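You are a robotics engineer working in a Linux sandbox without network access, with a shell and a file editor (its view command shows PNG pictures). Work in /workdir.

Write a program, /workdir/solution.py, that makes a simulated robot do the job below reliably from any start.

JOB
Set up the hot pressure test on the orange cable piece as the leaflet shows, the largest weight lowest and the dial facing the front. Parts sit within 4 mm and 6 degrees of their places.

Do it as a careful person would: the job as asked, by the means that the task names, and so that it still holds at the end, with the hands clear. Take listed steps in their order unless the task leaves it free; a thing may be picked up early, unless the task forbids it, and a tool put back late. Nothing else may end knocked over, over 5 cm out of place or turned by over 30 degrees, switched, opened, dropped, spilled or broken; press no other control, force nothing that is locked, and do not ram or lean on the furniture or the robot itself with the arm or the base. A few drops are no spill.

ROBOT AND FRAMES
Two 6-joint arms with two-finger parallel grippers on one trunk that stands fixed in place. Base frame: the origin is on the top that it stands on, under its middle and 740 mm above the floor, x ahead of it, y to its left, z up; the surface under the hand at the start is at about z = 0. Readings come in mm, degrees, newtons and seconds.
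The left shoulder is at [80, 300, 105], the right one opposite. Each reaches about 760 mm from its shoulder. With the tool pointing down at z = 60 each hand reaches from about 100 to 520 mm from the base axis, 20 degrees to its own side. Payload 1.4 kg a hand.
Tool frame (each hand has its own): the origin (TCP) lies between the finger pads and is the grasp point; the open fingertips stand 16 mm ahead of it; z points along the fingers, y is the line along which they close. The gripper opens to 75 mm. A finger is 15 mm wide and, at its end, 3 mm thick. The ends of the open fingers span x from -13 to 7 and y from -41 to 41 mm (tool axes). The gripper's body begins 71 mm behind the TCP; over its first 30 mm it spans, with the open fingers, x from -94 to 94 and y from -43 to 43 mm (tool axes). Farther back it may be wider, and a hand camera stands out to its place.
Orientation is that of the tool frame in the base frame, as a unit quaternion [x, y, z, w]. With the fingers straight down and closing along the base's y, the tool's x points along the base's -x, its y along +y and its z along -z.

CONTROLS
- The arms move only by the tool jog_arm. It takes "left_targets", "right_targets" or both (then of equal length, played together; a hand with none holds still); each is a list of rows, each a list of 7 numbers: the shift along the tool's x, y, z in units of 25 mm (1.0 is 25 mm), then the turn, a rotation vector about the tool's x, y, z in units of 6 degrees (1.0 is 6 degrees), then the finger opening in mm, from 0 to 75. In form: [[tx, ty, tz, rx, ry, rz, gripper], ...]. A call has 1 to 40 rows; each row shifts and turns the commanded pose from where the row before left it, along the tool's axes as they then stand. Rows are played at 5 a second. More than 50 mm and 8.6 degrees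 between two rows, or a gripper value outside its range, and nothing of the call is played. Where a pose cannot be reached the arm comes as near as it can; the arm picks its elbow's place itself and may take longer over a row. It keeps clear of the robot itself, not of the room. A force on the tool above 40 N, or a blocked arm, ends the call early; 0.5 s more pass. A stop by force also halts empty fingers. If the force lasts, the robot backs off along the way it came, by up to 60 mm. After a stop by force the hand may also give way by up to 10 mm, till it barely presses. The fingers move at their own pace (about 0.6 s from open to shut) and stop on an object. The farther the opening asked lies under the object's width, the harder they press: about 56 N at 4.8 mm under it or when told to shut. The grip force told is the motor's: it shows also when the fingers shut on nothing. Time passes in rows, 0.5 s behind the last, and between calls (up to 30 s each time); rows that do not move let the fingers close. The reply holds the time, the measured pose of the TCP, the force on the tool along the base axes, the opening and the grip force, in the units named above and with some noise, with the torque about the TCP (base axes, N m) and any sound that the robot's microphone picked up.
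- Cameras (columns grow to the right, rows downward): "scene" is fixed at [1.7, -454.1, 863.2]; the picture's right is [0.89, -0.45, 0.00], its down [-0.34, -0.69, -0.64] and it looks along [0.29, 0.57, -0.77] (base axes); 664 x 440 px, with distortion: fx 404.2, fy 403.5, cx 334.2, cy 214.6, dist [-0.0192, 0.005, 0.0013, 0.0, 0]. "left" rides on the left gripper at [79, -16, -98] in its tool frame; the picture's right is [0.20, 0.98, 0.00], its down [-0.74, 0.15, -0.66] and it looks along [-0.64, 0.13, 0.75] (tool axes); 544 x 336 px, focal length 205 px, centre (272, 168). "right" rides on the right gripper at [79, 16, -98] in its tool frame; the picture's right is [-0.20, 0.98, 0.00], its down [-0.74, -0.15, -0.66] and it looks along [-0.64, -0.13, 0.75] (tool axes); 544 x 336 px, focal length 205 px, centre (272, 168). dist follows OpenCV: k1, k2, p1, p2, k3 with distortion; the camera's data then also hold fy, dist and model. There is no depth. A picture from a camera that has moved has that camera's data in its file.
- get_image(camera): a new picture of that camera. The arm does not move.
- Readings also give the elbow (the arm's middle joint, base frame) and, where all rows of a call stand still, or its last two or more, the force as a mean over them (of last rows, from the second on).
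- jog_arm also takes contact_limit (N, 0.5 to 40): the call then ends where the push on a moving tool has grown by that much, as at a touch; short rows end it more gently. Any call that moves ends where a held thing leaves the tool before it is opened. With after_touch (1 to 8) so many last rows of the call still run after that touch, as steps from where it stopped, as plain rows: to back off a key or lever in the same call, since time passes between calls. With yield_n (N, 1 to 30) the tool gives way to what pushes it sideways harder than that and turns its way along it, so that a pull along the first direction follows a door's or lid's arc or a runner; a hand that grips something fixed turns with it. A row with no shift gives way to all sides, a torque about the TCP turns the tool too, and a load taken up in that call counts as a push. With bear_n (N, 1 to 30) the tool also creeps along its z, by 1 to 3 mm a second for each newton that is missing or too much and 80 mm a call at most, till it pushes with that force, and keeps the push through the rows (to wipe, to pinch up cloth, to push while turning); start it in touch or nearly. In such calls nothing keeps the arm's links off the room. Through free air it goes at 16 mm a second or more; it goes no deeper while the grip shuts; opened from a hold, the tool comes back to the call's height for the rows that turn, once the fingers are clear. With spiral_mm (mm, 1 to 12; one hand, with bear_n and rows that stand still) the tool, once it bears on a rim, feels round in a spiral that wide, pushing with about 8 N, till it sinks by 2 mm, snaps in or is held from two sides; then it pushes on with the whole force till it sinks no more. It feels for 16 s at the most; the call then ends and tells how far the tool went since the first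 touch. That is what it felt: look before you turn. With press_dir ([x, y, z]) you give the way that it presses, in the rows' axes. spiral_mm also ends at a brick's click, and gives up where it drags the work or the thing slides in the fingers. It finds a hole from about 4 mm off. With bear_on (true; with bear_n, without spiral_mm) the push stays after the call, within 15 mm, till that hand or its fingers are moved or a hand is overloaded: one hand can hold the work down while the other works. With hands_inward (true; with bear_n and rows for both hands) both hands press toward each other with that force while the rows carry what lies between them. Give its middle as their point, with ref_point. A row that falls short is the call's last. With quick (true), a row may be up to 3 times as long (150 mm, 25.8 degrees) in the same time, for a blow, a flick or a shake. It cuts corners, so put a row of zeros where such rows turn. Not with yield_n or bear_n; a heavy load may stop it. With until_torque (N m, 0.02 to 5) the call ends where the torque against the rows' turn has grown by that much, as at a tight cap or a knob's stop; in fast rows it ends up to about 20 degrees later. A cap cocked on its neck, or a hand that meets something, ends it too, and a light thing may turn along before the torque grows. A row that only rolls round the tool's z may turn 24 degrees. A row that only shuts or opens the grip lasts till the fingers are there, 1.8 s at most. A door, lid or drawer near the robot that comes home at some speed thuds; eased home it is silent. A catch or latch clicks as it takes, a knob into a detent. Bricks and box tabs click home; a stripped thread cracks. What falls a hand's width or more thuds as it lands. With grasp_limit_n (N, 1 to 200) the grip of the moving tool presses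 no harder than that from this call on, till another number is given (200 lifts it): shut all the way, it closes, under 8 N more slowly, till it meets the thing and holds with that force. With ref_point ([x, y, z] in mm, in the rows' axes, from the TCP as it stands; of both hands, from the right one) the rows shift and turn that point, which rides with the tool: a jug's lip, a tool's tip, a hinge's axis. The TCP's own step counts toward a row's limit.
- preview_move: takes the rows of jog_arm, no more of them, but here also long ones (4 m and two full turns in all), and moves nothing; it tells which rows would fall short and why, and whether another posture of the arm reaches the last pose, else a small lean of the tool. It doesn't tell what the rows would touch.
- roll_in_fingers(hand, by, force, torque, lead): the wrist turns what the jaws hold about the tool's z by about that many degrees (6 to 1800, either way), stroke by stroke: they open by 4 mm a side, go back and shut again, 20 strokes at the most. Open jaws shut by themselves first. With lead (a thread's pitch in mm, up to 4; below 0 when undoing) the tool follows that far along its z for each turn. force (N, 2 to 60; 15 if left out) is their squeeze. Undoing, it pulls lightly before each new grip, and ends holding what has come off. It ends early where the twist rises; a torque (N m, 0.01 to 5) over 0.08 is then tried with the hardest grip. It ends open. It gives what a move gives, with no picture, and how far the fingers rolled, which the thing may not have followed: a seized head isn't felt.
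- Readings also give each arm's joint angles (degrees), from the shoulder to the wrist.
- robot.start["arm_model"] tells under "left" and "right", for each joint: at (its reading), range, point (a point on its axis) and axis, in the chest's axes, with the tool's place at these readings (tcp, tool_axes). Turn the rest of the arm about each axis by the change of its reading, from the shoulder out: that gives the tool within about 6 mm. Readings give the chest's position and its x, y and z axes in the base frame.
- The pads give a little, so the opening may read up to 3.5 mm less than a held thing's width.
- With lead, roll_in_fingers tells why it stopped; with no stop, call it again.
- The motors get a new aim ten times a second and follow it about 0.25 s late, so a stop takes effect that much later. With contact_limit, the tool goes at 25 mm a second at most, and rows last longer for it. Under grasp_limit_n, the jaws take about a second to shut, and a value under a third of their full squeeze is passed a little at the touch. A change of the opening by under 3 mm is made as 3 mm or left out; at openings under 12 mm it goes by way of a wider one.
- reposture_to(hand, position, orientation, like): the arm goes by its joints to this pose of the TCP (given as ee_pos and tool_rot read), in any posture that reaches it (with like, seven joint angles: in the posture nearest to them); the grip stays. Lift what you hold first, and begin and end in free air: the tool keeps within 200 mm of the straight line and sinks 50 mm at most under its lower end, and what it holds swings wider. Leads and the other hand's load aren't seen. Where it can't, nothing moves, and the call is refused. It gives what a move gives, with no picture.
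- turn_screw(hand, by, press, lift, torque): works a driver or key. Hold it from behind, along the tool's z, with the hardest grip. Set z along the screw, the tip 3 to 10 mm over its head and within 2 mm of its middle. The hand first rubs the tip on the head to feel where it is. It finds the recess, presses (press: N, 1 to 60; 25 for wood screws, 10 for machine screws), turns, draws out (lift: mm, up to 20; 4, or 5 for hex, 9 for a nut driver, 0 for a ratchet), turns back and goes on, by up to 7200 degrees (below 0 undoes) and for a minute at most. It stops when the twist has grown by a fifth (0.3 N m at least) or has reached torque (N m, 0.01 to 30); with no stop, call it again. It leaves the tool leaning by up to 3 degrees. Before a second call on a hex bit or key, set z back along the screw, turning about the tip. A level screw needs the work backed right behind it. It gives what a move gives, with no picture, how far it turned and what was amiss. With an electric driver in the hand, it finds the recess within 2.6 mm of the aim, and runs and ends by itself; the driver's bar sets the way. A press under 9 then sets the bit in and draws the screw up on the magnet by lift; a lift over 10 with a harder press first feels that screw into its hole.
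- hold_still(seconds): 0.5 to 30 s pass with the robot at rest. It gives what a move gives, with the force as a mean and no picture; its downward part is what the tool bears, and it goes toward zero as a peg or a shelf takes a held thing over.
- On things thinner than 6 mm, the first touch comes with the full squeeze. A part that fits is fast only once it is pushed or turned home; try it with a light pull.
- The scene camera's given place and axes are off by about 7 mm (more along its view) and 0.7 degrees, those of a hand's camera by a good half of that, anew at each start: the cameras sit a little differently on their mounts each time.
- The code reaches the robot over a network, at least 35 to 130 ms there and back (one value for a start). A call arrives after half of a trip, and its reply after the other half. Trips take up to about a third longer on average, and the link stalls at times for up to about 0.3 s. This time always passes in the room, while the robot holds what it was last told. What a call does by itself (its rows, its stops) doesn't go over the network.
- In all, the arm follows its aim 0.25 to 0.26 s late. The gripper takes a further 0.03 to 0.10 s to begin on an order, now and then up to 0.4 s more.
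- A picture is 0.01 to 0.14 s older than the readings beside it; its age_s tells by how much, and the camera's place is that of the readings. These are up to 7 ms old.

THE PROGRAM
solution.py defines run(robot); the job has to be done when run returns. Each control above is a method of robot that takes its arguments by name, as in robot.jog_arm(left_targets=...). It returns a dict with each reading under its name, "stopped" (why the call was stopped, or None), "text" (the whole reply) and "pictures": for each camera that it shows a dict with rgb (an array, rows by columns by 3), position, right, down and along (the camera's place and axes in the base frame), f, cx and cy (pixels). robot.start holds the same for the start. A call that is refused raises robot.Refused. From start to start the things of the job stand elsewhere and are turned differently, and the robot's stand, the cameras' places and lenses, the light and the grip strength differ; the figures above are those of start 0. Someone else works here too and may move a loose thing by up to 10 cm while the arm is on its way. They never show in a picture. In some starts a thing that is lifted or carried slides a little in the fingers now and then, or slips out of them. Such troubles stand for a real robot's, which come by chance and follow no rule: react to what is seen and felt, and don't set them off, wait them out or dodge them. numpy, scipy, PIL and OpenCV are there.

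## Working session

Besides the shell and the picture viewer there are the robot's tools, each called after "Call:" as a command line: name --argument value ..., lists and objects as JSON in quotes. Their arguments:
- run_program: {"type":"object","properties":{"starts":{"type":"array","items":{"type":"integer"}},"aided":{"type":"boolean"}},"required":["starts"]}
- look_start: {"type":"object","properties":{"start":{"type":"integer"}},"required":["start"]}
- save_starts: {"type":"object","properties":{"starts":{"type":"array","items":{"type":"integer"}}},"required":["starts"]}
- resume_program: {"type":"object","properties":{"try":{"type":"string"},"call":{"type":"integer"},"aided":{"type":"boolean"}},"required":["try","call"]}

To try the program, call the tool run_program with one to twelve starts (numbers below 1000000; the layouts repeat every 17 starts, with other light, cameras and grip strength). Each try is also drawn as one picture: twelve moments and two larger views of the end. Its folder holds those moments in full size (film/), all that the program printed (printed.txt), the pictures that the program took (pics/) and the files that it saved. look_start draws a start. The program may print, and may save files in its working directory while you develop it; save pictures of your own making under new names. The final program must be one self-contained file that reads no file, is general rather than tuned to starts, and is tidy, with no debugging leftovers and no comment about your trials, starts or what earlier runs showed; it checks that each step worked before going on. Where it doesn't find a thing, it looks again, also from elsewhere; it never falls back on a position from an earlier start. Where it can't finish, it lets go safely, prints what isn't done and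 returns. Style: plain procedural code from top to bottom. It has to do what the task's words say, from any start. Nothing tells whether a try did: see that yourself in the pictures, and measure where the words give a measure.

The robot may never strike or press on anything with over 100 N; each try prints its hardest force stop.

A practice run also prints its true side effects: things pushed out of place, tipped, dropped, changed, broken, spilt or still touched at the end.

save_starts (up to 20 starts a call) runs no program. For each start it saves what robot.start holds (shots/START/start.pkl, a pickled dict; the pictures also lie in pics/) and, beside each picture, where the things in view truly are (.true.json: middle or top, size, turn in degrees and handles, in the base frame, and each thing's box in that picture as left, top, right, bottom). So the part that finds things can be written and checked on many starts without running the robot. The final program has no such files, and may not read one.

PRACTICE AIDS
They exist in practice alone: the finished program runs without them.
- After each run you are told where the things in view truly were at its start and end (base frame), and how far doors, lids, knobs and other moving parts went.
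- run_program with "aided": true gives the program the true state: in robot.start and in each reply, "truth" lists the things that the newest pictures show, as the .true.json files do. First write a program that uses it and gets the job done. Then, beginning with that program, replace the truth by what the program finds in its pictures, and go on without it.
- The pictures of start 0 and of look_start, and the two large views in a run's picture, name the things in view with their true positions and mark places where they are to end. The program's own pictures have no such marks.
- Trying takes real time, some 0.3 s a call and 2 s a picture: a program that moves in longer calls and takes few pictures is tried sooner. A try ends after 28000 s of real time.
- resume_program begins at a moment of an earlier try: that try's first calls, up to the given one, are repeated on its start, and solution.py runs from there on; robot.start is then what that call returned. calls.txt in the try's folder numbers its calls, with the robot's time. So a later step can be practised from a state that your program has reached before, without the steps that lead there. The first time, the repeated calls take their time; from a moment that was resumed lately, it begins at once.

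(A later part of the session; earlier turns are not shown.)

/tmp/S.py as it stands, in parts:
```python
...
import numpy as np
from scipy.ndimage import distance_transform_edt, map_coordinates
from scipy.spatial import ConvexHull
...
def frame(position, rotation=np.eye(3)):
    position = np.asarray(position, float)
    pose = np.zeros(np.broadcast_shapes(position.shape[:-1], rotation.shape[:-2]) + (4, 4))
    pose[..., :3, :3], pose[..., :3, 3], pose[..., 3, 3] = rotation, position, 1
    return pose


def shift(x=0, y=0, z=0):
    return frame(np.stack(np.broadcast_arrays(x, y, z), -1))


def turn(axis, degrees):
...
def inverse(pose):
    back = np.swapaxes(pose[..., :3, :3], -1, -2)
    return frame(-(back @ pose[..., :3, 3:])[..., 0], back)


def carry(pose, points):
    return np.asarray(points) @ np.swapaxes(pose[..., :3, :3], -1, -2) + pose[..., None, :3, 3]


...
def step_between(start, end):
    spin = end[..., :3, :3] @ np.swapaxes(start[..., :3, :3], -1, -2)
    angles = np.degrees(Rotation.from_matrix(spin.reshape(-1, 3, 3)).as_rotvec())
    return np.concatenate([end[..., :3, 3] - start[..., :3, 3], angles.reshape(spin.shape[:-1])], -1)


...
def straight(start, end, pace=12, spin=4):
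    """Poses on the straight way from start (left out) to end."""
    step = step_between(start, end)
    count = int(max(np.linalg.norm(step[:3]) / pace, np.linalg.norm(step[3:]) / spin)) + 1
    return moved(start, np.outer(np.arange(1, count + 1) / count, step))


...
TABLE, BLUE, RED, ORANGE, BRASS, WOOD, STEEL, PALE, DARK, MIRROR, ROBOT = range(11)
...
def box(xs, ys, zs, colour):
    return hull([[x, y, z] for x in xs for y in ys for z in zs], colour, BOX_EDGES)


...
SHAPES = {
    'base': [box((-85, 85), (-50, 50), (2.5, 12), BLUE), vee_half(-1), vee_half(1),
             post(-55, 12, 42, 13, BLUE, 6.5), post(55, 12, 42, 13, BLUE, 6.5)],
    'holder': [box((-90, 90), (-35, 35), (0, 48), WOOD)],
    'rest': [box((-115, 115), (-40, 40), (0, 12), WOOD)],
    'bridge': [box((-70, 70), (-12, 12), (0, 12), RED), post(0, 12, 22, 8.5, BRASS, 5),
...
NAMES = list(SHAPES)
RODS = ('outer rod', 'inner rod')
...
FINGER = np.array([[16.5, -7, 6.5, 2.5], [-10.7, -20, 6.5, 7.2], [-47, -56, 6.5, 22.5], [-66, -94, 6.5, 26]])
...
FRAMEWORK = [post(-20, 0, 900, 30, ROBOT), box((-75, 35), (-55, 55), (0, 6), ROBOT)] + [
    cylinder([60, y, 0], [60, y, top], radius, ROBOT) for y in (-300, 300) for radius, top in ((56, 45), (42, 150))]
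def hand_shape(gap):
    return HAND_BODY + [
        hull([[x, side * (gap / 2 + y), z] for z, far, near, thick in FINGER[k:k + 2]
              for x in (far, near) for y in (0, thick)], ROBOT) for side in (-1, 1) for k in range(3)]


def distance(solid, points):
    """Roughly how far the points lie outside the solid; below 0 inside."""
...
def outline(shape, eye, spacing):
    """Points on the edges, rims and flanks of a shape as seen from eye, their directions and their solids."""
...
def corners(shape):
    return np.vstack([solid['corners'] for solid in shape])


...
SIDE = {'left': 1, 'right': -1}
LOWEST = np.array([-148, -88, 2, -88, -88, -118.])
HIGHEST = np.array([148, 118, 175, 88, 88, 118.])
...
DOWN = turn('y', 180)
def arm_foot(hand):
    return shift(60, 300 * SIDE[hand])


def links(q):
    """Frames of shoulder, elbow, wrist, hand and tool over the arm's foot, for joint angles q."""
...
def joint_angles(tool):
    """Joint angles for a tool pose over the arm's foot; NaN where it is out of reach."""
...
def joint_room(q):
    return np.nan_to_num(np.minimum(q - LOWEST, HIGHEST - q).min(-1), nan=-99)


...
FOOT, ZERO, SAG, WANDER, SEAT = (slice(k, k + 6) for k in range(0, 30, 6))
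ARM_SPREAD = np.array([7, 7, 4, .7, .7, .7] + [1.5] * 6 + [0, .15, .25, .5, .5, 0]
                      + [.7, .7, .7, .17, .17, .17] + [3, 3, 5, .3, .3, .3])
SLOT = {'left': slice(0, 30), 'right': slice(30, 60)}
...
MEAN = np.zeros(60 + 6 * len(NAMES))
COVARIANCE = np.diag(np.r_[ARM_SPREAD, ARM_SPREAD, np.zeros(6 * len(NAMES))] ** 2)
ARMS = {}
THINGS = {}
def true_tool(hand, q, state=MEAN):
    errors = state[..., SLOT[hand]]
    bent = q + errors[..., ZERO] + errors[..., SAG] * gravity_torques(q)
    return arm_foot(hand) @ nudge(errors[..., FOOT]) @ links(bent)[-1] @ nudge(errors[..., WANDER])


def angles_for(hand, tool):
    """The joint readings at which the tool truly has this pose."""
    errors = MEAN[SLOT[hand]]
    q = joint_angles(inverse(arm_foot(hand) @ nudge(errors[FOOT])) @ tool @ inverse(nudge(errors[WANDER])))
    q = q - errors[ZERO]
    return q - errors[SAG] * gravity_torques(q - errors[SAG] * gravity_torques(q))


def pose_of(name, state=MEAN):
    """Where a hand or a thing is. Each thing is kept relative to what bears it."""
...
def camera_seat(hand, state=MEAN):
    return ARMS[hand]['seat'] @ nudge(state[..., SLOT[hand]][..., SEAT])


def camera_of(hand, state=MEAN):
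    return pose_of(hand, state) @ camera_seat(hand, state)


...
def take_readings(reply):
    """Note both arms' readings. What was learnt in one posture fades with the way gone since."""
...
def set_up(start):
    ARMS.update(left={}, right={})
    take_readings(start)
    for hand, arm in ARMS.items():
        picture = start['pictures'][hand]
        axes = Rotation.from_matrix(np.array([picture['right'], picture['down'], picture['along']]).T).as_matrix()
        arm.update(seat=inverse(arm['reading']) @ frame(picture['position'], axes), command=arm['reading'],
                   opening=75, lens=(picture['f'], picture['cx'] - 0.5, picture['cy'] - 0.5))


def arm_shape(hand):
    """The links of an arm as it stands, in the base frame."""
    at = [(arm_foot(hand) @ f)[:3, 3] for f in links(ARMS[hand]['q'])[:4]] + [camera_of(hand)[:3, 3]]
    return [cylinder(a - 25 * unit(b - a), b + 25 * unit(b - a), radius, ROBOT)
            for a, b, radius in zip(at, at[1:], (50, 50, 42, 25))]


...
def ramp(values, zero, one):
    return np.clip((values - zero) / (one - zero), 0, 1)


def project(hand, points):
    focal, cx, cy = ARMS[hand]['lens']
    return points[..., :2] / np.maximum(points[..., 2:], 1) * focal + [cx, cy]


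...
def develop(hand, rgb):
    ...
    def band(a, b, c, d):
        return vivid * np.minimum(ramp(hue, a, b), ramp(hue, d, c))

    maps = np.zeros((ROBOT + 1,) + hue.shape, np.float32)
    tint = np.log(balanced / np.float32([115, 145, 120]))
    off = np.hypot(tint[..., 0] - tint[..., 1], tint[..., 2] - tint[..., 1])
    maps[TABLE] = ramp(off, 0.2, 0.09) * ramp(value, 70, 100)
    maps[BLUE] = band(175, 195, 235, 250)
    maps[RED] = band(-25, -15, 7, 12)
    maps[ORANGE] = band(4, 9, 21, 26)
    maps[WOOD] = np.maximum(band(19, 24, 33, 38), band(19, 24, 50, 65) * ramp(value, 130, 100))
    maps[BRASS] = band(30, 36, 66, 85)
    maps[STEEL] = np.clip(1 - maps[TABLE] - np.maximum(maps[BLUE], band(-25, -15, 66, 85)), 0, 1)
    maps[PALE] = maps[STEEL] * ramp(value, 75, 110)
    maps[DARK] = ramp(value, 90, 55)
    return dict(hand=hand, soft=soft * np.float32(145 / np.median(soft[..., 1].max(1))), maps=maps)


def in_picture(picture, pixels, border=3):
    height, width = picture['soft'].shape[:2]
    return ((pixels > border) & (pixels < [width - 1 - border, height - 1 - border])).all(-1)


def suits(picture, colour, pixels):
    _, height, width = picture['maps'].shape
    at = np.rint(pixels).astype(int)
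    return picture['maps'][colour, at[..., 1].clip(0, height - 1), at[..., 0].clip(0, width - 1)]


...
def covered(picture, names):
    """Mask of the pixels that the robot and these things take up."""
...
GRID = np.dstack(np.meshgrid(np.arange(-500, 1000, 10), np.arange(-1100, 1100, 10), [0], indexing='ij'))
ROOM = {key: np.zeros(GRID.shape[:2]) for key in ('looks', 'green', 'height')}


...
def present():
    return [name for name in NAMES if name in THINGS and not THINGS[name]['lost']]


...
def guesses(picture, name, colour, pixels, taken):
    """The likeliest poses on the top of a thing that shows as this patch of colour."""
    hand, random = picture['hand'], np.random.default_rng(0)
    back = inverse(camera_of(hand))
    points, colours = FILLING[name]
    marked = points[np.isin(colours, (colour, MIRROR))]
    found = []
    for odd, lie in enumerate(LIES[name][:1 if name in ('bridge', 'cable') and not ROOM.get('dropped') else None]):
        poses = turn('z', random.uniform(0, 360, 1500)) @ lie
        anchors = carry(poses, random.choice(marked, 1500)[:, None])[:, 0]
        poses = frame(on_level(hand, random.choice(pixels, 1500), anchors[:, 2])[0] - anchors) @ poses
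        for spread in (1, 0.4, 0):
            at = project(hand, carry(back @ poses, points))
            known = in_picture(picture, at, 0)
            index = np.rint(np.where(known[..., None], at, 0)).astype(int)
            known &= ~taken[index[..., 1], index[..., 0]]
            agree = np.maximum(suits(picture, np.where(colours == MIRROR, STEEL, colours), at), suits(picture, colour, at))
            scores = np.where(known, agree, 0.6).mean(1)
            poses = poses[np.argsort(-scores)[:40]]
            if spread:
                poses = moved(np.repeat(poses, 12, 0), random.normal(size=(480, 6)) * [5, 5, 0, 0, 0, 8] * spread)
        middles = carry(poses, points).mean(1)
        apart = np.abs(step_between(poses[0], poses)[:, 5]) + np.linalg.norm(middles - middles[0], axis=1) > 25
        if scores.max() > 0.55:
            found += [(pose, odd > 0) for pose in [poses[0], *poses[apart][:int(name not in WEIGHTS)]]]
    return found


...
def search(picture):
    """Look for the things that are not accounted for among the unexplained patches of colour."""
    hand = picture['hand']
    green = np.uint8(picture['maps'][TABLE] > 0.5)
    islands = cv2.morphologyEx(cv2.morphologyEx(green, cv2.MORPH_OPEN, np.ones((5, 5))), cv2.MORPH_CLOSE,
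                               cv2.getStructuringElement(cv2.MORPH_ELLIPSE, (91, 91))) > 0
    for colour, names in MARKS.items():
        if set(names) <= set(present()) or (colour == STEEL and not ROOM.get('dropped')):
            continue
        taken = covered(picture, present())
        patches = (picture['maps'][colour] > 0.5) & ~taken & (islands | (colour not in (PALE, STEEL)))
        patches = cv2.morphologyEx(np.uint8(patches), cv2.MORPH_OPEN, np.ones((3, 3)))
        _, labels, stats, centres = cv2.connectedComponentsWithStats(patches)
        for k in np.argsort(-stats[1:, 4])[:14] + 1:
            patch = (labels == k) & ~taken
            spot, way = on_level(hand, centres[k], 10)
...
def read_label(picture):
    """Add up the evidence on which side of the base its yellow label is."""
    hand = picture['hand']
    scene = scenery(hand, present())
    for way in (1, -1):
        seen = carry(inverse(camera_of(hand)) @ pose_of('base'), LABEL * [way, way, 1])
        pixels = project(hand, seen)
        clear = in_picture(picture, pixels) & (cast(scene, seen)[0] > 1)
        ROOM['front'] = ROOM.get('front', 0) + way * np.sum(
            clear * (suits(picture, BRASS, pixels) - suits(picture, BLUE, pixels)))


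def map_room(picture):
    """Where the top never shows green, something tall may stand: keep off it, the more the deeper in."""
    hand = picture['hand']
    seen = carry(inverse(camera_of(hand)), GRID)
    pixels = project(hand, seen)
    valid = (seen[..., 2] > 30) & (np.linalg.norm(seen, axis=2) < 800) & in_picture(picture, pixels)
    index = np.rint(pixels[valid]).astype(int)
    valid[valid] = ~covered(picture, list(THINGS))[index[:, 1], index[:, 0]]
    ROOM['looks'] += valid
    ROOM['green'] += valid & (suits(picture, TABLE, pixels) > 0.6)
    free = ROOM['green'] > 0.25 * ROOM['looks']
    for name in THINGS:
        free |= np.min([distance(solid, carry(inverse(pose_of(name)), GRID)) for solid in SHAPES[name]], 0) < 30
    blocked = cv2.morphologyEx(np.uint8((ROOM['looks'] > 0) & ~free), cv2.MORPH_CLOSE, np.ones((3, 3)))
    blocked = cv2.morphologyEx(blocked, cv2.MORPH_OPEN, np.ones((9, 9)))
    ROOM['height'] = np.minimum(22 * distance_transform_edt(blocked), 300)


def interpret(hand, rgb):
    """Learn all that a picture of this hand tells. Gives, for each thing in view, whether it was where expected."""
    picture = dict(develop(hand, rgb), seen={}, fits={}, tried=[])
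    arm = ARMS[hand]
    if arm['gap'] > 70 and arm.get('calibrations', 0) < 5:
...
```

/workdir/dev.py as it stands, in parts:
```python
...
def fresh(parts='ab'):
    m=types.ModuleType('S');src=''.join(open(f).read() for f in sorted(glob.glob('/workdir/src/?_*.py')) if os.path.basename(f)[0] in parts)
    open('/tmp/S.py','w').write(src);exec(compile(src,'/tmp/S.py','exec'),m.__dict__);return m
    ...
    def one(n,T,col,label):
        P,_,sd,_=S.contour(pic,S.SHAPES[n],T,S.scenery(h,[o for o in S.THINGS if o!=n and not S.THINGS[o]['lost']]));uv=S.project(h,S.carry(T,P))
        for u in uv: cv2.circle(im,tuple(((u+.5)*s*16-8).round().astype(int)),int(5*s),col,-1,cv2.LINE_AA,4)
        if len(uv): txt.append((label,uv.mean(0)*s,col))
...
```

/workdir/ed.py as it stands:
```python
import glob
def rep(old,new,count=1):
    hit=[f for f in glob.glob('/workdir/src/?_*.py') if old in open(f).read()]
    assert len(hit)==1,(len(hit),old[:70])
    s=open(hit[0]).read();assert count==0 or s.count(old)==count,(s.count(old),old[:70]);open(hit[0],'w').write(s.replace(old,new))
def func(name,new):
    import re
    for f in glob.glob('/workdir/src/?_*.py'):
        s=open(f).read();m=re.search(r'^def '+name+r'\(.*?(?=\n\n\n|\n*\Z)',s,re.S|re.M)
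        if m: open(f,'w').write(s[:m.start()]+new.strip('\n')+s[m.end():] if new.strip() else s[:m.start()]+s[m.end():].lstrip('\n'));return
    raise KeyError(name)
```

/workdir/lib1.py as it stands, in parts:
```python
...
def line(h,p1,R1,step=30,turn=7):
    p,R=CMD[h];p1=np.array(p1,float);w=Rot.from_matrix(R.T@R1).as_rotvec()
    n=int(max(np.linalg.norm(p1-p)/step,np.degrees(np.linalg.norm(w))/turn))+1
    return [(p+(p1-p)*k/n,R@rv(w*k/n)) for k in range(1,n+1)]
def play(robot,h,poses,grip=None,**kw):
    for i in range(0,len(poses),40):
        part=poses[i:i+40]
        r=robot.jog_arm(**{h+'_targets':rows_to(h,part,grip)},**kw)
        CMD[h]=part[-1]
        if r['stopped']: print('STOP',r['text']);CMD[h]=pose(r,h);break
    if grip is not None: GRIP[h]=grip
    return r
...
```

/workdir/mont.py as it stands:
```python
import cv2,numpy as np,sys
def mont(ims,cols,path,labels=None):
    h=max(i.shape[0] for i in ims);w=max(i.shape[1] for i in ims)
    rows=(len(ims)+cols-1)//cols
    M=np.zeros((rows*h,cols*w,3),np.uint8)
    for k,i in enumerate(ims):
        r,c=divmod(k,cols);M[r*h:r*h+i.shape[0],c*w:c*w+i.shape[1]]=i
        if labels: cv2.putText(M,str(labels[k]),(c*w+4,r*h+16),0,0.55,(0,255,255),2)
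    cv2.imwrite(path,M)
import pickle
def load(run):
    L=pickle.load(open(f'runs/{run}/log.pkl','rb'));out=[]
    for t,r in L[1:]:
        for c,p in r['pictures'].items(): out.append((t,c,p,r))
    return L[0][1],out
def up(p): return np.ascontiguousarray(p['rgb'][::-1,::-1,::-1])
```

View /workdir/start0/pics/000_scene.png

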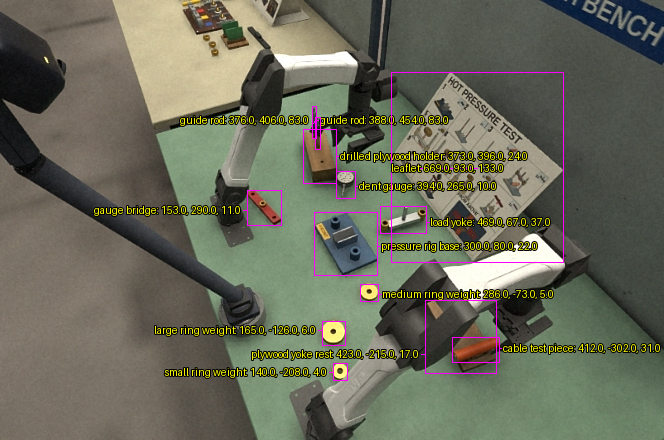

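```bash
cd /workdir && ls runs/009_start0 runs/010_start0 && python -c "
import pickle,numpy as np
np.set_printoptions(precision=2,suppress=True,linewidth=170)
D=pickle.load(open('runs/010_start0/fr.pkl','rb'));q0=D[2][0]
for q,m,f in D: print('%5.2f'%(q-q0)[0],m-q0,np.array(f))
"; python - <<'E'
import json,glob,pickle
for s in range(17):
    T={}
    for f in glob.glob(f'/workdir/shots/{s}/pics/*.true.json'):
        for t in json.load(open(f))['things']: T[(t['name'],tuple(t['centre']))]=t
    print(s,' '.join('%s(%d,%d,%d|%d,%d)'%(n.split()[0][:3]+n.split()[-1][:3],*t['centre'],t['yaw'],t['tilt']) for (n,_),t in sorted(T.items()) if any(k in n for k in('base','gauge','load','leaf','holder','cable'))))
E
```

```text
runs/009_start0:
calls.txt
film
film.png
pics
printed.txt
solution.py

runs/010_start0:
calls.txt
film
film.png
fr.pkl
log.pkl
pics
printed.txt
solution.py
 2.00 [2.26 1.5  1.5  1.76 1.44 1.98] [ 0.5 -1.4  0.2]
 1.00 [1.63 1.5  1.32 1.48 1.03 1.42] [-1.   1.3 -1.9]
 0.00 [0.39 0.11 0.7  0.33 0.09 0.2 ] [ 0.5 -0.3 -1.2]
-0.15 [0.18 0.08 0.33 0.17 0.04 0.1 ] [-1.3  0.4 -2. ]
-0.30 [ 0.06  0.13 -0.06  0.09 -0.22 -0.09] [1.1 0.5 0.2]
-0.45 [-0.2  -0.   -0.34 -0.08 -0.24 -0.26] [1.4 0.8 1.9]
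-0.60 [-0.39  0.02 -0.38 -0.05 -0.16 -0.55] [-0.4 -0.5 -0.6]
-0.75 [-0.52 -0.24 -0.45 -0.51 -0.39 -0.52] [ 0.2  0.1 -1.3]
-0.90 [-0.66 -0.41 -0.41 -0.56 -0.6  -0.69] [ 0.7  0.  -1.3]
-1.05 [-0.91 -0.53 -0.78 -0.76 -0.61 -0.97] [ 0.3  1.  -1. ]
-1.20 [-1.01 -0.73 -0.67 -0.87 -0.94 -1.16] [ 0.5  0.5 -0.9]
-1.35 [-1.27 -0.97 -0.94 -0.93 -0.99 -1.09] [ 0.3  0.3 -2.1]
-1.50 [-1.28 -1.01 -1.09 -1.29 -1.27 -1.29] [1.5 1.4 0.8]
-1.20 [-0.91 -1.16 -0.97 -1.11 -1.48 -1.09] [ 0.  -0.7 -1.2]
-1.05 [-0.75 -1.16 -0.94 -1.15 -1.44 -0.91] [0.6 0.1 0.1]
-0.90 [-0.76 -1.1  -1.01 -1.06 -1.28 -1.  ] [ 1.2 -0.9  1.2]
-0.75 [-0.73 -1.01 -0.96 -0.73 -1.25 -0.82] [ 1.2 -0.8  0.8]
-0.60 [-0.56 -0.97 -0.98 -0.68 -0.99 -0.48] [ 0.  -0.2  0.9]
-0.45 [-0.47 -0.81 -0.75 -0.63 -0.82 -0.46] [ 0.  -0.3  1.1]
-0.30 [-0.14 -0.7  -0.62 -0.66 -0.79 -0.12] [-1.7 -0.3 -0.2]
-0.15 [-0.12 -0.37 -0.14 -0.38 -0.26 -0.06] [-2.  -1.6 -1.7]
 0.00 [-0.01 -0.27 -0.02 -0.24 -0.35  0.02] [-2.1 -0.2 -2.1]
 0.15 [ 0.37 -0.05 -0.12  0.11 -0.41  0.42] [-2.2 -0.7 -2.5]
 0.30 [ 0.48  0.09 -0.04  0.2  -0.21  0.21] [ 0.3 -0.7  0.3]
 0.45 [ 0.58  0.13 -0.04  0.26 -0.13  0.44] [-1.2  0.4  1.2]
 0.60 [0.57 0.19 0.08 0.36 0.26 0.52] [ 0.6 -1.1  1.5]
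 0.75 [0.62 0.66 0.25 0.65 0.28 0.71] [-0.3 -0.4  0.4]
 0.90 [0.93 0.7  0.71 0.73 0.32 0.81] [-0.4 -1.  -0.1]
 1.05 [1.2  0.72 0.85 0.97 0.53 1.23] [ 0.  -0.5  1. ]
 1.20 [1.11 0.69 1.06 0.96 0.84 1.07] [ 0.1 -0.9  0.5]
 1.35 [1.31 0.8  1.38 0.86 0.94 1.42] [-1.  -1.2 -0.2]
 1.50 [1.45 1.11 1.33 1.21 1.38 1.52] [-0.8  0.2  0. ]
-2.00 [-1.59 -1.42 -1.67 -1.49 -1.92 -1.57] [1.5 0.8 0.2]
 2.00 [2.1  1.52 1.88 1.45 1.57 2.21] [ 2.  -0.2  2.1]
-1.50 [-1.13 -1.22 -0.83 -1.1  -1.45 -0.95] [-1.7  0.7 -2.3]
 1.50 [1.26 1.06 1.59 0.93 1.17 1.42] [-0.1 -0.8 -0.1]
-1.00 [-0.79 -0.56 -0.34 -0.6  -0.59 -0.7 ] [ 0.1  0.4 -2.2]
 1.00 [1.11 0.92 0.24 1.17 0.38 1.23] [-0.2 -0.7  1. ]
-0.80 [-0.35 -0.65 -0.33 -0.04 -0.79 -0.29] [ 2.2  0.5 -0.2]
 0.80 [ 1.22  0.16 -0.01  0.81  0.13  1.04] [-0.2  0.2  0. ]
-0.60 [ 0.06 -0.15 -0.31  0.37 -0.76  0.05] [ 1.3  0.9 -0.8]
 0.60 [ 0.95 -0.16  0.56  0.35  0.09  0.62] [1.1 0.2 1.7]
-0.40 [ 0.1  -0.25  0.36 -0.2  -0.18  0.07] [-1.7 -0.8 -2.2]
 0.40 [ 0.68 -0.16  0.35  0.13 -0.08  0.67] [-1.2 -0.7  0.1]
 0.00 [ 0.39 -0.23  0.38  0.07 -0.11  0.37] [-1.  -1.4 -2.3]
 0.50 [ 0.57 -0.11  0.41  0.24  0.11  0.61] [-1.1 -0.2 -0.2]
 1.00 [1.14 0.59 0.64 0.84 0.48 1.03] [ 0.3 -0.6  0.6]
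 1.50 [1.42 0.99 1.29 1.2  1.11 1.57] [-1.3  0.1 -0.4]
 2.00 [2.08 1.29 2.03 1.58 1.35 2.16] [1.6 0.1 1.4]
 2.50 [2.6  2.02 2.38 2.28 2.24 2.32] [-0.1 -1.2  0.5]
 3.00 [2.95 2.15 3.   2.45 2.73 2.62] [-1.2 -0.9  1. ]
 3.50 [3.53 2.79 3.33 3.17 2.87 3.44] [ 0.4 -0.1  0.9]
 4.00 [4.05 3.71 3.68 3.71 3.46 3.98] [ 0.  -1.2  2. ]
 4.50 [4.62 3.66 4.66 3.87 4.01 4.68] [1.  0.3 1.9]
 4.00 [4.34 3.85 4.52 3.99 3.97 4.39] [-1.9 -1.7 -1.3]
 3.00 [3.64 3.47 3.85 3.3  3.16 3.67] [-0.8 -0.3 -1.4]
 2.00 [2.4  2.16 2.68 2.13 2.09 2.35] [2.7 2.1 0.4]
 1.00 [1.18 1.26 1.65 1.48 1.35 1.38] [-0.6 -1.2 -1. ]
 0.00 [ 0.09  0.42  0.66  0.26  0.45 -0.04] [-0.6  0.  -1.6]
0 cabpie(412,-302,31|-7,0) dengau(394,265,10|-35,90) drihol(373,396,24|-104,0) gaubri(153,290,11|-78,0) lealea(669,93,133|-92,0) loayok(469,67,37|174,0) prebas(300,80,22|-90,0)
1 cabpie(458,-264,31|20,0) dengau(231,293,10|146,90) drihol(431,303,24|-71,0) gaubri(427,22,11|49,0) lealea(628,184,133|-88,0) loayok(229,-48,35|-11,23) prebas(300,80,22|-90,0)
2 cabpie(379,-313,31|0,0) dengau(469,23,10|142,90) drihol(446,278,24|-66,0) gaubri(197,205,11|79,0) lealea(661,123,133|-91,0) loayok(163,10,37|103,13) prebas(300,80,22|-90,0)
3 cabpie(442,-343,31|6,0) dengau(463,57,10|34,90) drihol(398,308,24|-99,0) gaubri(265,325,11|22,0) lealea(610,13,133|-89,0) loayok(199,-310,37|-89,0) prebas(300,30,22|-90,0)
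4 cabpie(133,-101,31|-103,0) dengau(418,-156,10|-59,90) drihol(637,-151,24|-166,0) gaubri(621,105,11|-73,0) lealea(366,-373,133|-176,0) loayok(77,81,37|171,0) prebas(480,0,22|180,0)
5 cabpie(315,-559,31|8,0) dengau(345,-205,10|154,90) drihol(315,-7,24|-127,0) gaubri(-22,-159,11|-83,0) lealea(537,-282,133|-98,0) loayok(129,-678,12|-154,90) prebas(200,-220,22|-90,0)
6 cabpie(379,-252,31|-26,0) dengau(183,66,10|90,90) drihol(279,364,24|-80,0) gaubri(378,466,11|96,0) loayok(508,-136,40|112,6) prebas(300,80,22|-90,0)
7 cabpie(433,-282,31|10,0) dengau(466,105,10|-153,90) drihol(414,297,24|-103,0) gaubri(146,68,11|73,0) lealea(657,63,133|-96,0) loayok(299,-87,37|-69,0) prebas(300,80,22|-90,0)
8 cabpie(411,-268,31|0,0) dengau(238,392,10|170,90) drihol(378,328,24|-96,0) gaubri(125,137,11|-2,0) lealea(629,63,133|-88,0) loayok(405,131,37|66,0) prebas(300,80,22|-90,0)
9 cabpie(402,-371,31|-5,0) dengau(167,126,10|-99,90) drihol(455,170,24|-110,0) gaubri(305,155,11|60,0) lealea(659,-1,133|-91,0) loayok(138,22,37|-122,0) prebas(300,-20,22|-90,0)
10 cabpie(469,-196,31|12,0) dengau(545,396,10|-105,90) drihol(293,457,24|-61,0) gaubri(205,315,11|-4,0) lealea(675,112,133|-93,0) loayok(449,198,37|153,0) prebas(300,180,22|-90,0)
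11 cabpie(329,-361,31|-13,0) dengau(402,20,10|80,90) drihol(335,327,24|-54,0) gaubri(72,158,11|-1,0) lealea(610,99,133|-92,0) loayok(338,-194,49|151,0) prebas(250,30,22|-90,0)
12 cabpie(450,-261,31|-5,0) dengau(252,311,10|167,90) drihol(467,219,24|-69,0) gaubri(482,394,11|149,0) lealea(677,143,133|-89,0) loayok(198,-145,37|-88,0) prebas(300,80,22|-90,0)
13 cabpie(371,-503,31|-12,0) dengau(186,-159,10|0,90) drihol(419,103,24|-52,0) gaubri(160,46,11|-30,0) lealea(651,-134,133|-92,0) loayok(223,-304,39|-154,5) prebas(300,-120,22|-90,0)
14 cabpie(447,-290,31|8,0) dengau(156,131,10|-61,90) drihol(434,357,24|-94,0) gaubri(203,268,11|-80,0) lealea(652,93,133|-88,0) loayok(542,-124,12|-99,90) prebas(300,80,22|-90,0)
15 cabpie(443,-191,31|4,0) dengau(420,128,10|154,90) drihol(371,432,24|-97,0) gaubri(217,389,11|125,0) lealea(617,303,133|-91,0) loayok(324,-6,37|-162,0) prebas(300,180,22|-90,0)
16 cabpie(428,-385,31|14,0) dengau(272,268,10|-119,90) drihol(369,225,24|-84,0) gaubri(112,77,11|-50,0) lealea(640,32,133|-96,0) loayok(259,-344,37|-67,0) prebas(300,-20,22|-90,0)
```

```bash
cd /workdir && python - <<'E'
from dev import *
S=fresh();st,L=load('010_start0');S.set_up(st);ims=[]
for t,c,p,r in L:
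    S.take_readings(r);im=cv2.resize(np.ascontiguousarray(p['rgb'][...,::-1]),None,fx=1.4,fy=1.4)
    T=S.inverse(S.camera_of('left'))@S.pose_of('right')
    P,_,_=S.outline(S.hand_shape(S.ARMS['right']['gap'])+[S.box((67,91),(4,28),(-110,-86),0)],S.inverse(T)[:3,3],4)
    P=np.vstack([P]+[s['corners'] for s in S.hand_shape(S.ARMS['right']['gap'])])
    for u in S.project('left',S.carry(T,P)): cv2.circle(im,tuple((u*1.4).astype(int)),1,(255,0,255),-1)
    ims.append(im[::-1,::-1])
mont([ims[k] for k in (0,1,2,4)],2,'v/a.png')
E
```

```text
(no output)
```

View /workdir/v/a.png

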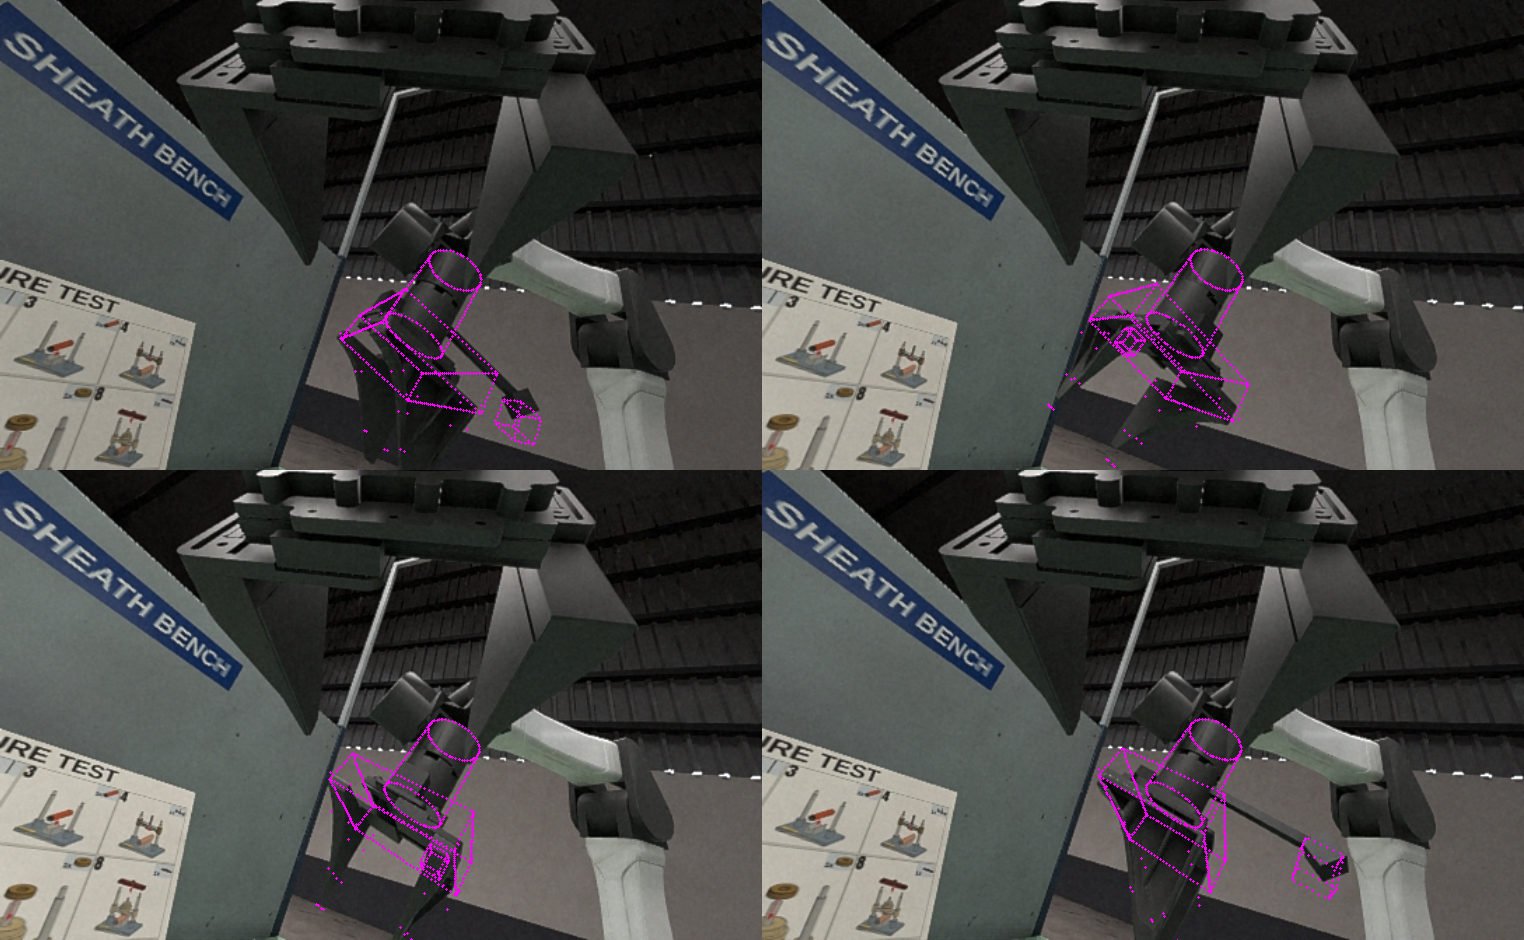

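```bash
cd /workdir && python - <<'E'
from ed import *
rep("band(19, 24, 33, 38), band(19, 24, 50, 65)","band(19, 24, 37, 43), band(19, 24, 50, 65)")
rep("""ROOM = {key: np.zeros(GRID.shape[:2]) for key in ('looks', 'green', 'height')}
""","""FOOT_DISTANCE = np.hypot(GRID[..., 0] - 60, np.abs(GRID[..., 1]) - 300)
HOME = (FOOT_DISTANCE < 170) | ((np.abs(GRID[..., 0] - 170) < 320) & (np.abs(GRID[..., 1]) < 380))
ROOM = dict(looks=np.zeros(HOME.shape), green=np.zeros(HOME.shape), front=0, dropped=False)
""")
rep("and not ROOM.get('dropped') else","and not ROOM['dropped'] else")
rep("not ROOM.get('dropped')):","not ROOM['dropped']):")
rep("ROOM['front'] = ROOM.get('front', 0) + way * np.sum(\n            clear * (suits(picture, BRASS, pixels) - suits(picture, BLUE, pixels)))","ROOM['front'] += way * np.sum(clear * (suits(picture, BRASS, pixels) - suits(picture, BLUE, pixels)))")
func('map_room','''
def map_room(picture):
    """Where the top has not shown green, a wall or the leaflet may stand: note how far each spot is from that."""
    hand = picture['hand']
    seen = carry(inverse(camera_of(hand)), GRID)
    pixels = project(hand, seen)
    far = np.linalg.norm(seen, axis=2)
    valid = (seen[..., 2] > 30) & (far < 8 * camera_of(hand)[2, 3]) & (far < 900) & in_picture(picture, pixels)
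    index = np.rint(pixels[valid]).astype(int)
    valid[valid] = ~covered(picture, list(THINGS))[index[:, 1], index[:, 0]]
    picture['shown'] = valid * ramp(far, 600, 450)
    ROOM['looks'] += valid
    ROOM['green'] += valid & (suits(picture, TABLE, pixels) > 0.9)
    free = (ROOM['green'] > 0.25 * ROOM['looks']) | (HOME & (ROOM['looks'] == 0)) | (FOOT_DISTANCE < 120)
    for name in THINGS:
        if THINGS[name]['on'] is None:
            local = carry(inverse(pose_of(name)), GRID + [0, 0, 8])
            free |= np.min([distance(solid, local) for solid in SHAPES[name]], 0) < 25
    blocked = cv2.morphologyEx(np.uint8(~free), cv2.MORPH_CLOSE, np.ones((3, 3)))
    blocked = cv2.morphologyEx(blocked, cv2.MORPH_OPEN, np.ones((9, 9)))
    ROOM['space'] = 10 * (distance_transform_edt(1 - blocked) - distance_transform_edt(blocked))
''')
rep("from scipy.ndimage import distance_transform_edt, map_coordinates","from scipy.ndimage import distance_transform_edt")
E
cat > src/c_move.py <<'E'


# ---------------------------------------------------------------- keeping clear

OTHER = {'left': 'right', 'right': 'left'}
SKIN = {name: np.vstack([outline(shape, np.array(eye), 12)[0] for eye in ([900, 0, 900], [0, 900, 900])])
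        for name, shape in SHAPES.items()}
TUCKED = np.array([0, -22, 90, 86, 0, 0.])


def held_by(hand):
    return [name for name in THINGS if THINGS[name]['on'] == hand]


def hand_balls(hand, gap):
    """Balls (x, y, z, radius) that make up a hand, in its tool frame."""
    balls = []
    for z in (16.5, 11, 5, *range(-3, -68, -9)):
        far, near, thick = (np.interp(-z, -FINGER[:, 0], FINGER[:, k]) for k in (1, 2, 3))
        balls += [[x, side * (gap / 2 + y), z, 0] for x in np.linspace(far, near, int((near - far) / 12) + 2)
                  for side in (-1, 1) for y in (0, thick)]
    wide = max(gap / 2 + 12, 36)
    balls += [[x, y, -82, 15] for x in np.linspace(-80, -6, 6) for y in np.linspace(-wide, wide, 6)]
    balls += [[-44, 0, z, 34] for z in (-115, -140, -165)]
    lens = camera_seat(hand)[:3] @ [0, 0, -12, 1]
    return np.array(balls + [[*p, 7] for p in np.linspace([-12, 0, -112], lens, 9)] + [[*lens, 19]])


def spine(hand, q):
    """Points along an arm from its elbow to its fingers, for each set of joint angles."""
    at = [(arm_foot(hand) @ f)[..., None, :3, 3] for f in links(q)[1:]]
    share = np.arange(4)[:, None] / 4
    return np.concatenate([a + share * (b - a) for a, b in zip(at, at[1:])] + at[-1:], -2)


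def clearance(hand, q, gap, ignore=(), floor=0):
    """How far an arm and its load stay from all else, for each set of joint angles. Fingertips may go lower."""
    balls = hand_balls(hand, gap)
    tips = np.flatnonzero(balls[:, 2] > 10)
    for name in set(held_by(hand)) - set(ignore):
        points = carry(inverse(pose_of(hand)) @ pose_of(name), SKIN[name])
        balls = np.vstack([balls, np.c_[points, np.zeros(len(points))]])
    points = np.concatenate([carry(true_tool(hand, q), balls[:, :3]), spine(hand, q)[:, :8]], 1)
    points[:, tips, 2] += 6
    cells = np.clip(np.rint((points - GRID[0, 0])[..., :2] / 10), 0, np.array(HOME.shape) - 1).astype(int)
    gaps = np.minimum(points[..., 2] - floor,
                      ROOM['space'][cells[..., 0], cells[..., 1]] + np.minimum(points[..., 2] / 2.2, 45) + 10)
    obstacles = [(SHAPES[name], pose_of(name)) for name in THINGS
                 if name not in ignore and THINGS[name]['on'] != hand]
    obstacles += [([solid], np.eye(4)) for solid in FRAMEWORK]
    if OTHER[hand] not in ignore:
        obstacles += [(arm_shape(OTHER[hand]), np.eye(4)), (hand_shape(75), pose_of(OTHER[hand]))]
    low, high = points.min(1), points.max(1)
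    for shape, pose in obstacles:
        ends = carry(pose, corners(shape))
        start, end = ends.min(0) - 65, ends.max(0) + 65
        rows = np.flatnonzero(((high > start) & (low < end)).all(1))
        row, column = np.nonzero(((points[rows] > start) & (points[rows] < end)).all(2))
        near = rows[row], column
        local = carry(inverse(pose), points[near])
        gaps[near] = np.min([gaps[near]] + [distance(solid, local) for solid in shape], 0)
    return (gaps - np.r_[balls[:, 3], np.full(8, 42)]).min(1)


def joint_line(hand, start, end, pace):
    """Joint angles from start (left out) to end, so that the hand goes by pace mm at most."""
    travel = np.linalg.norm(np.diff(spine(hand, np.linspace(start, end, 5)), axis=0), axis=2).sum(0).max()
    count = int(max(travel, 3 * np.abs(end - start)[3:].sum()) / pace) + 1
    return np.linspace(start, end, count + 1)[1:]


def raised(hand, q):
    """This posture, and some with the hand higher up and nearer to the arm's foot."""
    inward = -turn('z', q[0])[:3, 0]
    steps = np.array([up * np.array([0, 0, 1]) + back * inward for up in (45, 100, 170) for back in (0, 70, 150)])
    options = np.clip(joint_angles(frame(steps) @ links(q)[-1]), LOWEST + 3, HIGHEST - 3)
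    return [q, *options[np.isfinite(options).all(1)]]


def route(hand, goal, floor=0):
    """Joint angles at the corners of the clearest short way to the goal, or None."""
    start, gap = ARMS[hand]['q'], ARMS[hand]['gap']
    least = min(clearance(hand, np.array([start, goal]), gap, floor=floor).min() - 1, 8)

    def cost(a, b):
        room = clearance(hand, joint_line(hand, a, b, 14), gap, floor=floor)
        return np.sum(1 + (40 / np.maximum(room, 2)) ** 3) if room.min() > least else np.inf

    firsts = [(q, cost(start, q) if k else 0) for k, q in enumerate(raised(hand, start))]
    lasts = [(q, cost(q, goal) if k else 0) for k, q in enumerate(raised(hand, goal))]
    options = [(there + back, len(joint_line(hand, a, b, 14)), a, b) for a, there in firsts for b, back in lasts]
    best, way = np.inf, None
    for ends, length, a, b in sorted(options, key=lambda option: option[0] + option[1]):
        if ends + 1.5 * length < best:
            total = ends + cost(a, b)
            if total < best:
                best, way = total, [a, b, goal]
    return way


# ---------------------------------------------------------------- moving

# How far each joint trails its command, for friction.
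PLAY = np.array([.2, .5, .45, .42, .4, .2])
ROW_UNITS = np.array([25, 25, 25, 6, 6, 6])


def jog(robot, hand, commands, **options):
    """Send commanded poses as rows. False if the robot stopped on the way."""
    arm = ARMS[hand]
    for first in range(0, len(commands), 40):
        chain = np.array([arm['command'], *commands[first:first + 40]])
        steps = step_between(np.eye(4), inverse(chain[:-1]) @ chain[1:]) / ROW_UNITS
        rows = np.c_[steps, np.full(len(steps), arm['opening'])].tolist()
        reply = getattr(robot, 'jog_arm')(**{hand + '_targets': rows}, **options)
        take_readings(reply)
        arm['command'] = chain[-1]
        if reply['stopped']:
            print(f'The {hand} arm stopped: {reply["stopped"]}')
            arm.update(command=arm['reading'], doubt=1)
            return False
    return True


def follow(robot, hand, path, free=True):
    """Go through these joint angles, leading each joint by its play. In free air, learn from where it ends."""
    arm = ARMS[hand]
    lead = np.clip(joint_angles(inverse(arm_foot(hand)) @ arm['command']) - arm['q'], -PLAY, PLAY)
    aims = []
    for before, q in zip([arm['q'], *path], path):
        lead = np.clip(lead + 4 * (q - before), -PLAY, PLAY)
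        aims.append(q + lead)
    commands = [arm['command']]
    for pose in arm_foot(hand) @ links(np.array(aims))[-1]:
        commands += list(straight(commands[-1], pose, 45, 8))
    if not jog(robot, hand, commands[1:] + commands[-1:]):
        return False
    if free:
        doubt = arm.get('doubt', 0.2)
        error = np.clip(arm['q'] - path[-1], -2, 2)
        arm.update(command=arm_foot(hand) @ links(aims[-1] + doubt * error)[-1], doubt=max(0.2, 0.6 * doubt))
    return True


def grip(robot, hand, opening):
    ARMS[hand]['opening'] = float(np.clip(opening, 0, 75))
    return jog(robot, hand, [ARMS[hand]['command']] * 4)


def slide(robot, hand, tool, pace=8, free=True):
    """Move the tool on a straight line."""
    path = angles_for(hand, straight(pose_of(hand), tool, pace, pace / 3))
    if not np.isfinite(path).all():
        return False
    return follow(robot, hand, np.clip(path, LOWEST, HIGHEST), free)


def settle(robot, hand, tool, tolerance, point=(0, 0, 0), tries=5):
    """Correct until this point of the tool is within tolerance of its aim; height counts for less."""
    for _ in range(tries):
        miss = (carry(tool, [point]) - carry(pose_of(hand), [point]))[0]
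        if np.linalg.norm(miss * [1, 1, 0.6]) < tolerance:
            break
        if not slide(robot, hand, tool):
            return False
    return True


def travel(robot, hand, goal, floor=0):
    """Take an arm to these joint angles by a clear way."""
    way = route(hand, goal, floor)
    if way is None:
        return False
    path = np.vstack([joint_line(hand, a, b, 22) for a, b in zip([ARMS[hand]['q'], *way], way)])
    return follow(robot, hand, path)


def make_room(robot, hand, postures, floor=0):
    """Fold the other arm away if it stands near these postures of this one."""
    other = OTHER[hand]
    needed = spine(hand, postures).reshape(-1, 3)
    options = np.vstack([ARMS[other]['q'], TUCKED + np.outer(np.arange(-100, 101, 20), [1, 0, 0, 0, 0, 0])])
    apart = np.linalg.norm(spine(other, options)[:, :, None] - needed, axis=3).min((1, 2))
    if apart[0] > 240:
        return
    merit = np.minimum(apart, 380) - 0.3 * np.abs(options[:, 0])
    merit -= 6 * np.maximum(60 - clearance(other, options, ARMS[other]['gap'], [hand], floor), 0)
    for k in np.argsort(-merit)[:4]:
        if k == 0 or travel(robot, other, options[k], floor):
            return


def go(robot, hand, goal, floor=0):
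    if not joint_room(goal) > -1:
        return False
    make_room(robot, hand, np.linspace(ARMS[hand]['q'], goal, 6), floor)
    return travel(robot, hand, goal, floor)


def rise(robot, hand):
    """Lift a hand straight up from its first pose, leaning it no more than its wrist needs."""
    start, swing = ARMS[hand]['reading'], ARMS[hand]['q'][0]
    leans = turn('z', swing) @ turn('y', -np.arange(45)) @ turn('z', -swing)
    path = []
    for up in np.arange(8, 232 - start[2, 3], 8):
        options = joint_angles(inverse(arm_foot(hand)) @ frame(start[:3, 3] + [0, 0, up], (leans @ start)[:, :3, :3]))
        path.append(options[np.argmax(joint_room(options) > 1.5)])
    follow(robot, hand, path)


# ---------------------------------------------------------------- looking

def look(robot, hand):
    """Take a picture with this hand and learn from it."""
    picture = robot.get_image(camera=hand)['pictures'][hand]
    note_tool(hand, camera_reading(picture) @ inverse(ARMS[hand]['seat']))
    return interpret(hand, picture['rgb'])


def viewpoints(hand, random, count=900):
    """Joint angles of random postures that hold the camera over the top."""
    swing, out, up, lean, aside, roll = random.uniform([-125, 120, 150, -5, -35, -100], [125, 470, 330, 50, 35, 100],
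                                                       (count, 6)).T
    tools = turn('z', swing) @ shift(out, 0, up) @ turn('y', -lean) @ turn('x', aside) @ DOWN @ turn('z', roll)
    q = joint_angles(tools)
    return q[joint_room(q) > 3]


def view_gains(hand, q, interest):
    """How much of the interesting ground the camera would show, beside its own fingers."""
    cells = interest[::4, ::4] > 0.01
    seen = carry(inverse(true_tool(hand, q) @ camera_seat(hand)), GRID[::4, ::4][cells])
    across, along = np.moveaxis(seen[..., :2] / np.maximum(seen[..., 2:], 1), -1, 0)
    shown = (np.abs(across) < 1.15) & (along > -0.7) & (along < -0.05) & (seen[..., 2] > 50)
    return (shown * ramp(np.linalg.norm(seen, axis=2), 560, 400)) @ interest[::4, ::4][cells]


def explore(robot, wanted, interest, views, hands=tuple(SIDE)):
    """Look from one new place after another, over the ground of most interest, until the wanted things are known."""
    random = np.random.default_rng(int(ROOM['looks'].sum()))
    for _ in range(views):
        if set(wanted) <= set(present()):
            break
        floor = 0 if set(NAMES) <= set(THINGS) else 80 if set(RODS) <= set(THINGS) else 165
        options = []
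        for hand in hands:
            q = viewpoints(hand, random)
            ground = interest * ramp(ROOM['space'], -250, 0)
            gains = view_gains(hand, q, ground) / (1 + np.abs(q - ARMS[hand]['q']).sum(1) / 500)
            gains *= clearance(hand, q, ARMS[hand]['gap'], [OTHER[hand]], floor) > 45
            options += [(gains[k], hand, q[k]) for k in np.argsort(-gains)[:3] if gains[k] > 0]
        for _, hand, q in sorted(options, key=lambda option: -option[0]):
            if go(robot, hand, q, floor):
                interest = interest * (1 - 0.8 * look(robot, hand)['shown'])
                break
    return set(wanted) <= set(present())
E
python - <<'E'
import sys;sys.path.insert(0,'/workdir')
from ed import *
rep("getattr(robot, 'jog_arm')(","robot.jog_arm(")
func('take_readings','''
def note_tool(hand, tool):
    """Note an arm's reading. What was learnt in one posture fades with the way gone since."""
    arm = ARMS[hand]
    q = joint_angles(inverse(arm_foot(hand)) @ tool)
    keep = np.exp(-np.linalg.norm(q - arm.get('q', q)) / 90)
    index = np.arange(len(MEAN))[SLOT[hand]][WANDER]
    MEAN[index] *= keep
    COVARIANCE[index] *= keep
    COVARIANCE[:, index] *= keep
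    COVARIANCE[index, index] += (1 - keep ** 2) * ARM_SPREAD[WANDER] ** 2
    arm.update(q=q, reading=tool)


def take_readings(reply):
    for hand, arm in ARMS.items():
        note_tool(hand, frame(reply[hand + '_ee_pos'], Rotation.from_quat(reply[hand + '_tool_rot']).as_matrix()))
        arm.update(gap=reply[hand + '_finger_gap'], force=np.array(reply[hand + '_wrist_force']))


def camera_reading(picture):
    axes = np.array([picture['right'], picture['down'], picture['along']]).T
    return frame(picture['position'], Rotation.from_matrix(axes).as_matrix())
''')
rep("""        axes = Rotation.from_matrix(np.array([picture['right'], picture['down'], picture['along']]).T).as_matrix()
        arm.update(seat=inverse(arm['reading']) @ frame(picture['position'], axes), command=""","""        arm.update(seat=inverse(arm['reading']) @ camera_reading(picture), command=""")
E
cd /workdir; python - <<'E'
from dev import *
S=fresh('abc');st,L=load('008_start4');S.set_up(st)
print({k:v for k,v in L[3][2].items() if k!='rgb'})
for t,c,p,r in L:
    if c=='scene':continue
    S.take_readings(r);T=S.camera_reading(p)@S.inverse(S.ARMS[c]['seat']);print(c,S.step_between(S.ARMS[c]['reading'],T),S.ARMS[c]['q'])
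    pic=S.interpret(c,p['rgb'])
R=S.ROOM;im=np.dstack([R['space']<0,R['green']/(R['looks']+1e-9),R['looks']==0])*255.
cv2.imwrite('v/a.png',cv2.resize(im[::-1,::-1].astype(np.uint8),None,fx=3,fy=3,interpolation=0))
print(S.links(S.TUCKED)[-1])
print(S.project('left',S.carry(S.inverse(S.camera_seat('left')),[[0,0,0],[0,0,100],[79,0,300]])))
E
```

```text
{'position': array([149.4, 342.7, 283.5]), 'right': array([-0.72,  0.69, -0.05]), 'down': array([0.36, 0.43, 0.83]), 'along': array([ 0.59,  0.58, -0.56]), 'f': 205.1, 'cx': 272.0, 'cy': 168.0, 'age_s': 0.03}
left [ 0.15 -0.33 -0.08 -0.05 -0.11  0.07] [ -0.03 -12.87  91.99  81.43  -0.14   0.18]
left [-0.13 -0.38 -0.09 -0.16  0.06  0.02] [-39.86 -12.6   95.59  83.9   -0.1   -0.23]
left [-0.55 -0.47 -0.12 -0.09  0.06  0.01] [-79.9  -19.78  98.88  83.28  -0.19  -0.43]
left [ 0.02  0.61 -0.06 -0.07 -0.19 -0.03] [ 34.44 -16.35  98.1   83.18   0.54  -0.24]
right [ 0.29 -0.1   0.06  0.   -0.    0.01] [  0.32 -12.9   92.5   80.7    0.12   0.34]
right [ 0.09 -0.47 -0.11 -0.07  0.03  0.06] [ 39.79 -11.72  95.28  83.8    0.25  -0.55]
right [ 0.42 -0.69 -0.07 -0.03 -0.05  0.  ] [ 79.41 -20.16  99.14  83.43   0.6   -0.73]
right [ 0.03 -0.41 -0.28  0.    0.06  0.11] [ 19.88 -16.66  98.16  82.91  -0.31   0.19]
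left [-0.54 -0.71 -0.11 -0.04  0.07  0.05] [-88.35 -20.83 124.58  59.62   7.86 -26.39]
left [-1.09 -0.82 -0.14 -0.08  0.16  0.03] [-78.42 -28.24 130.52  55.82 -12.7   29.55]
right [ 0.17 -0.33 -0.12 -0.06 -0.01  0.12] [ 20.72  15.51  89.7   57.99   7.66 -24.68]
right [ 0.12  0.18 -0.07 -0.06  0.01  0.06] [ 25.46   9.27 100.13  48.75 -11.32  26.2 ]
[[ -0.9    0.     0.44 191.58]
 [  0.     1.     0.     0.  ]
 [ -0.44   0.    -0.9  261.92]
 [  0.     0.     0.     1.  ]]
[[270.52 162.85]
 [270.85 100.98]
 [281.52  -2.23]]
```

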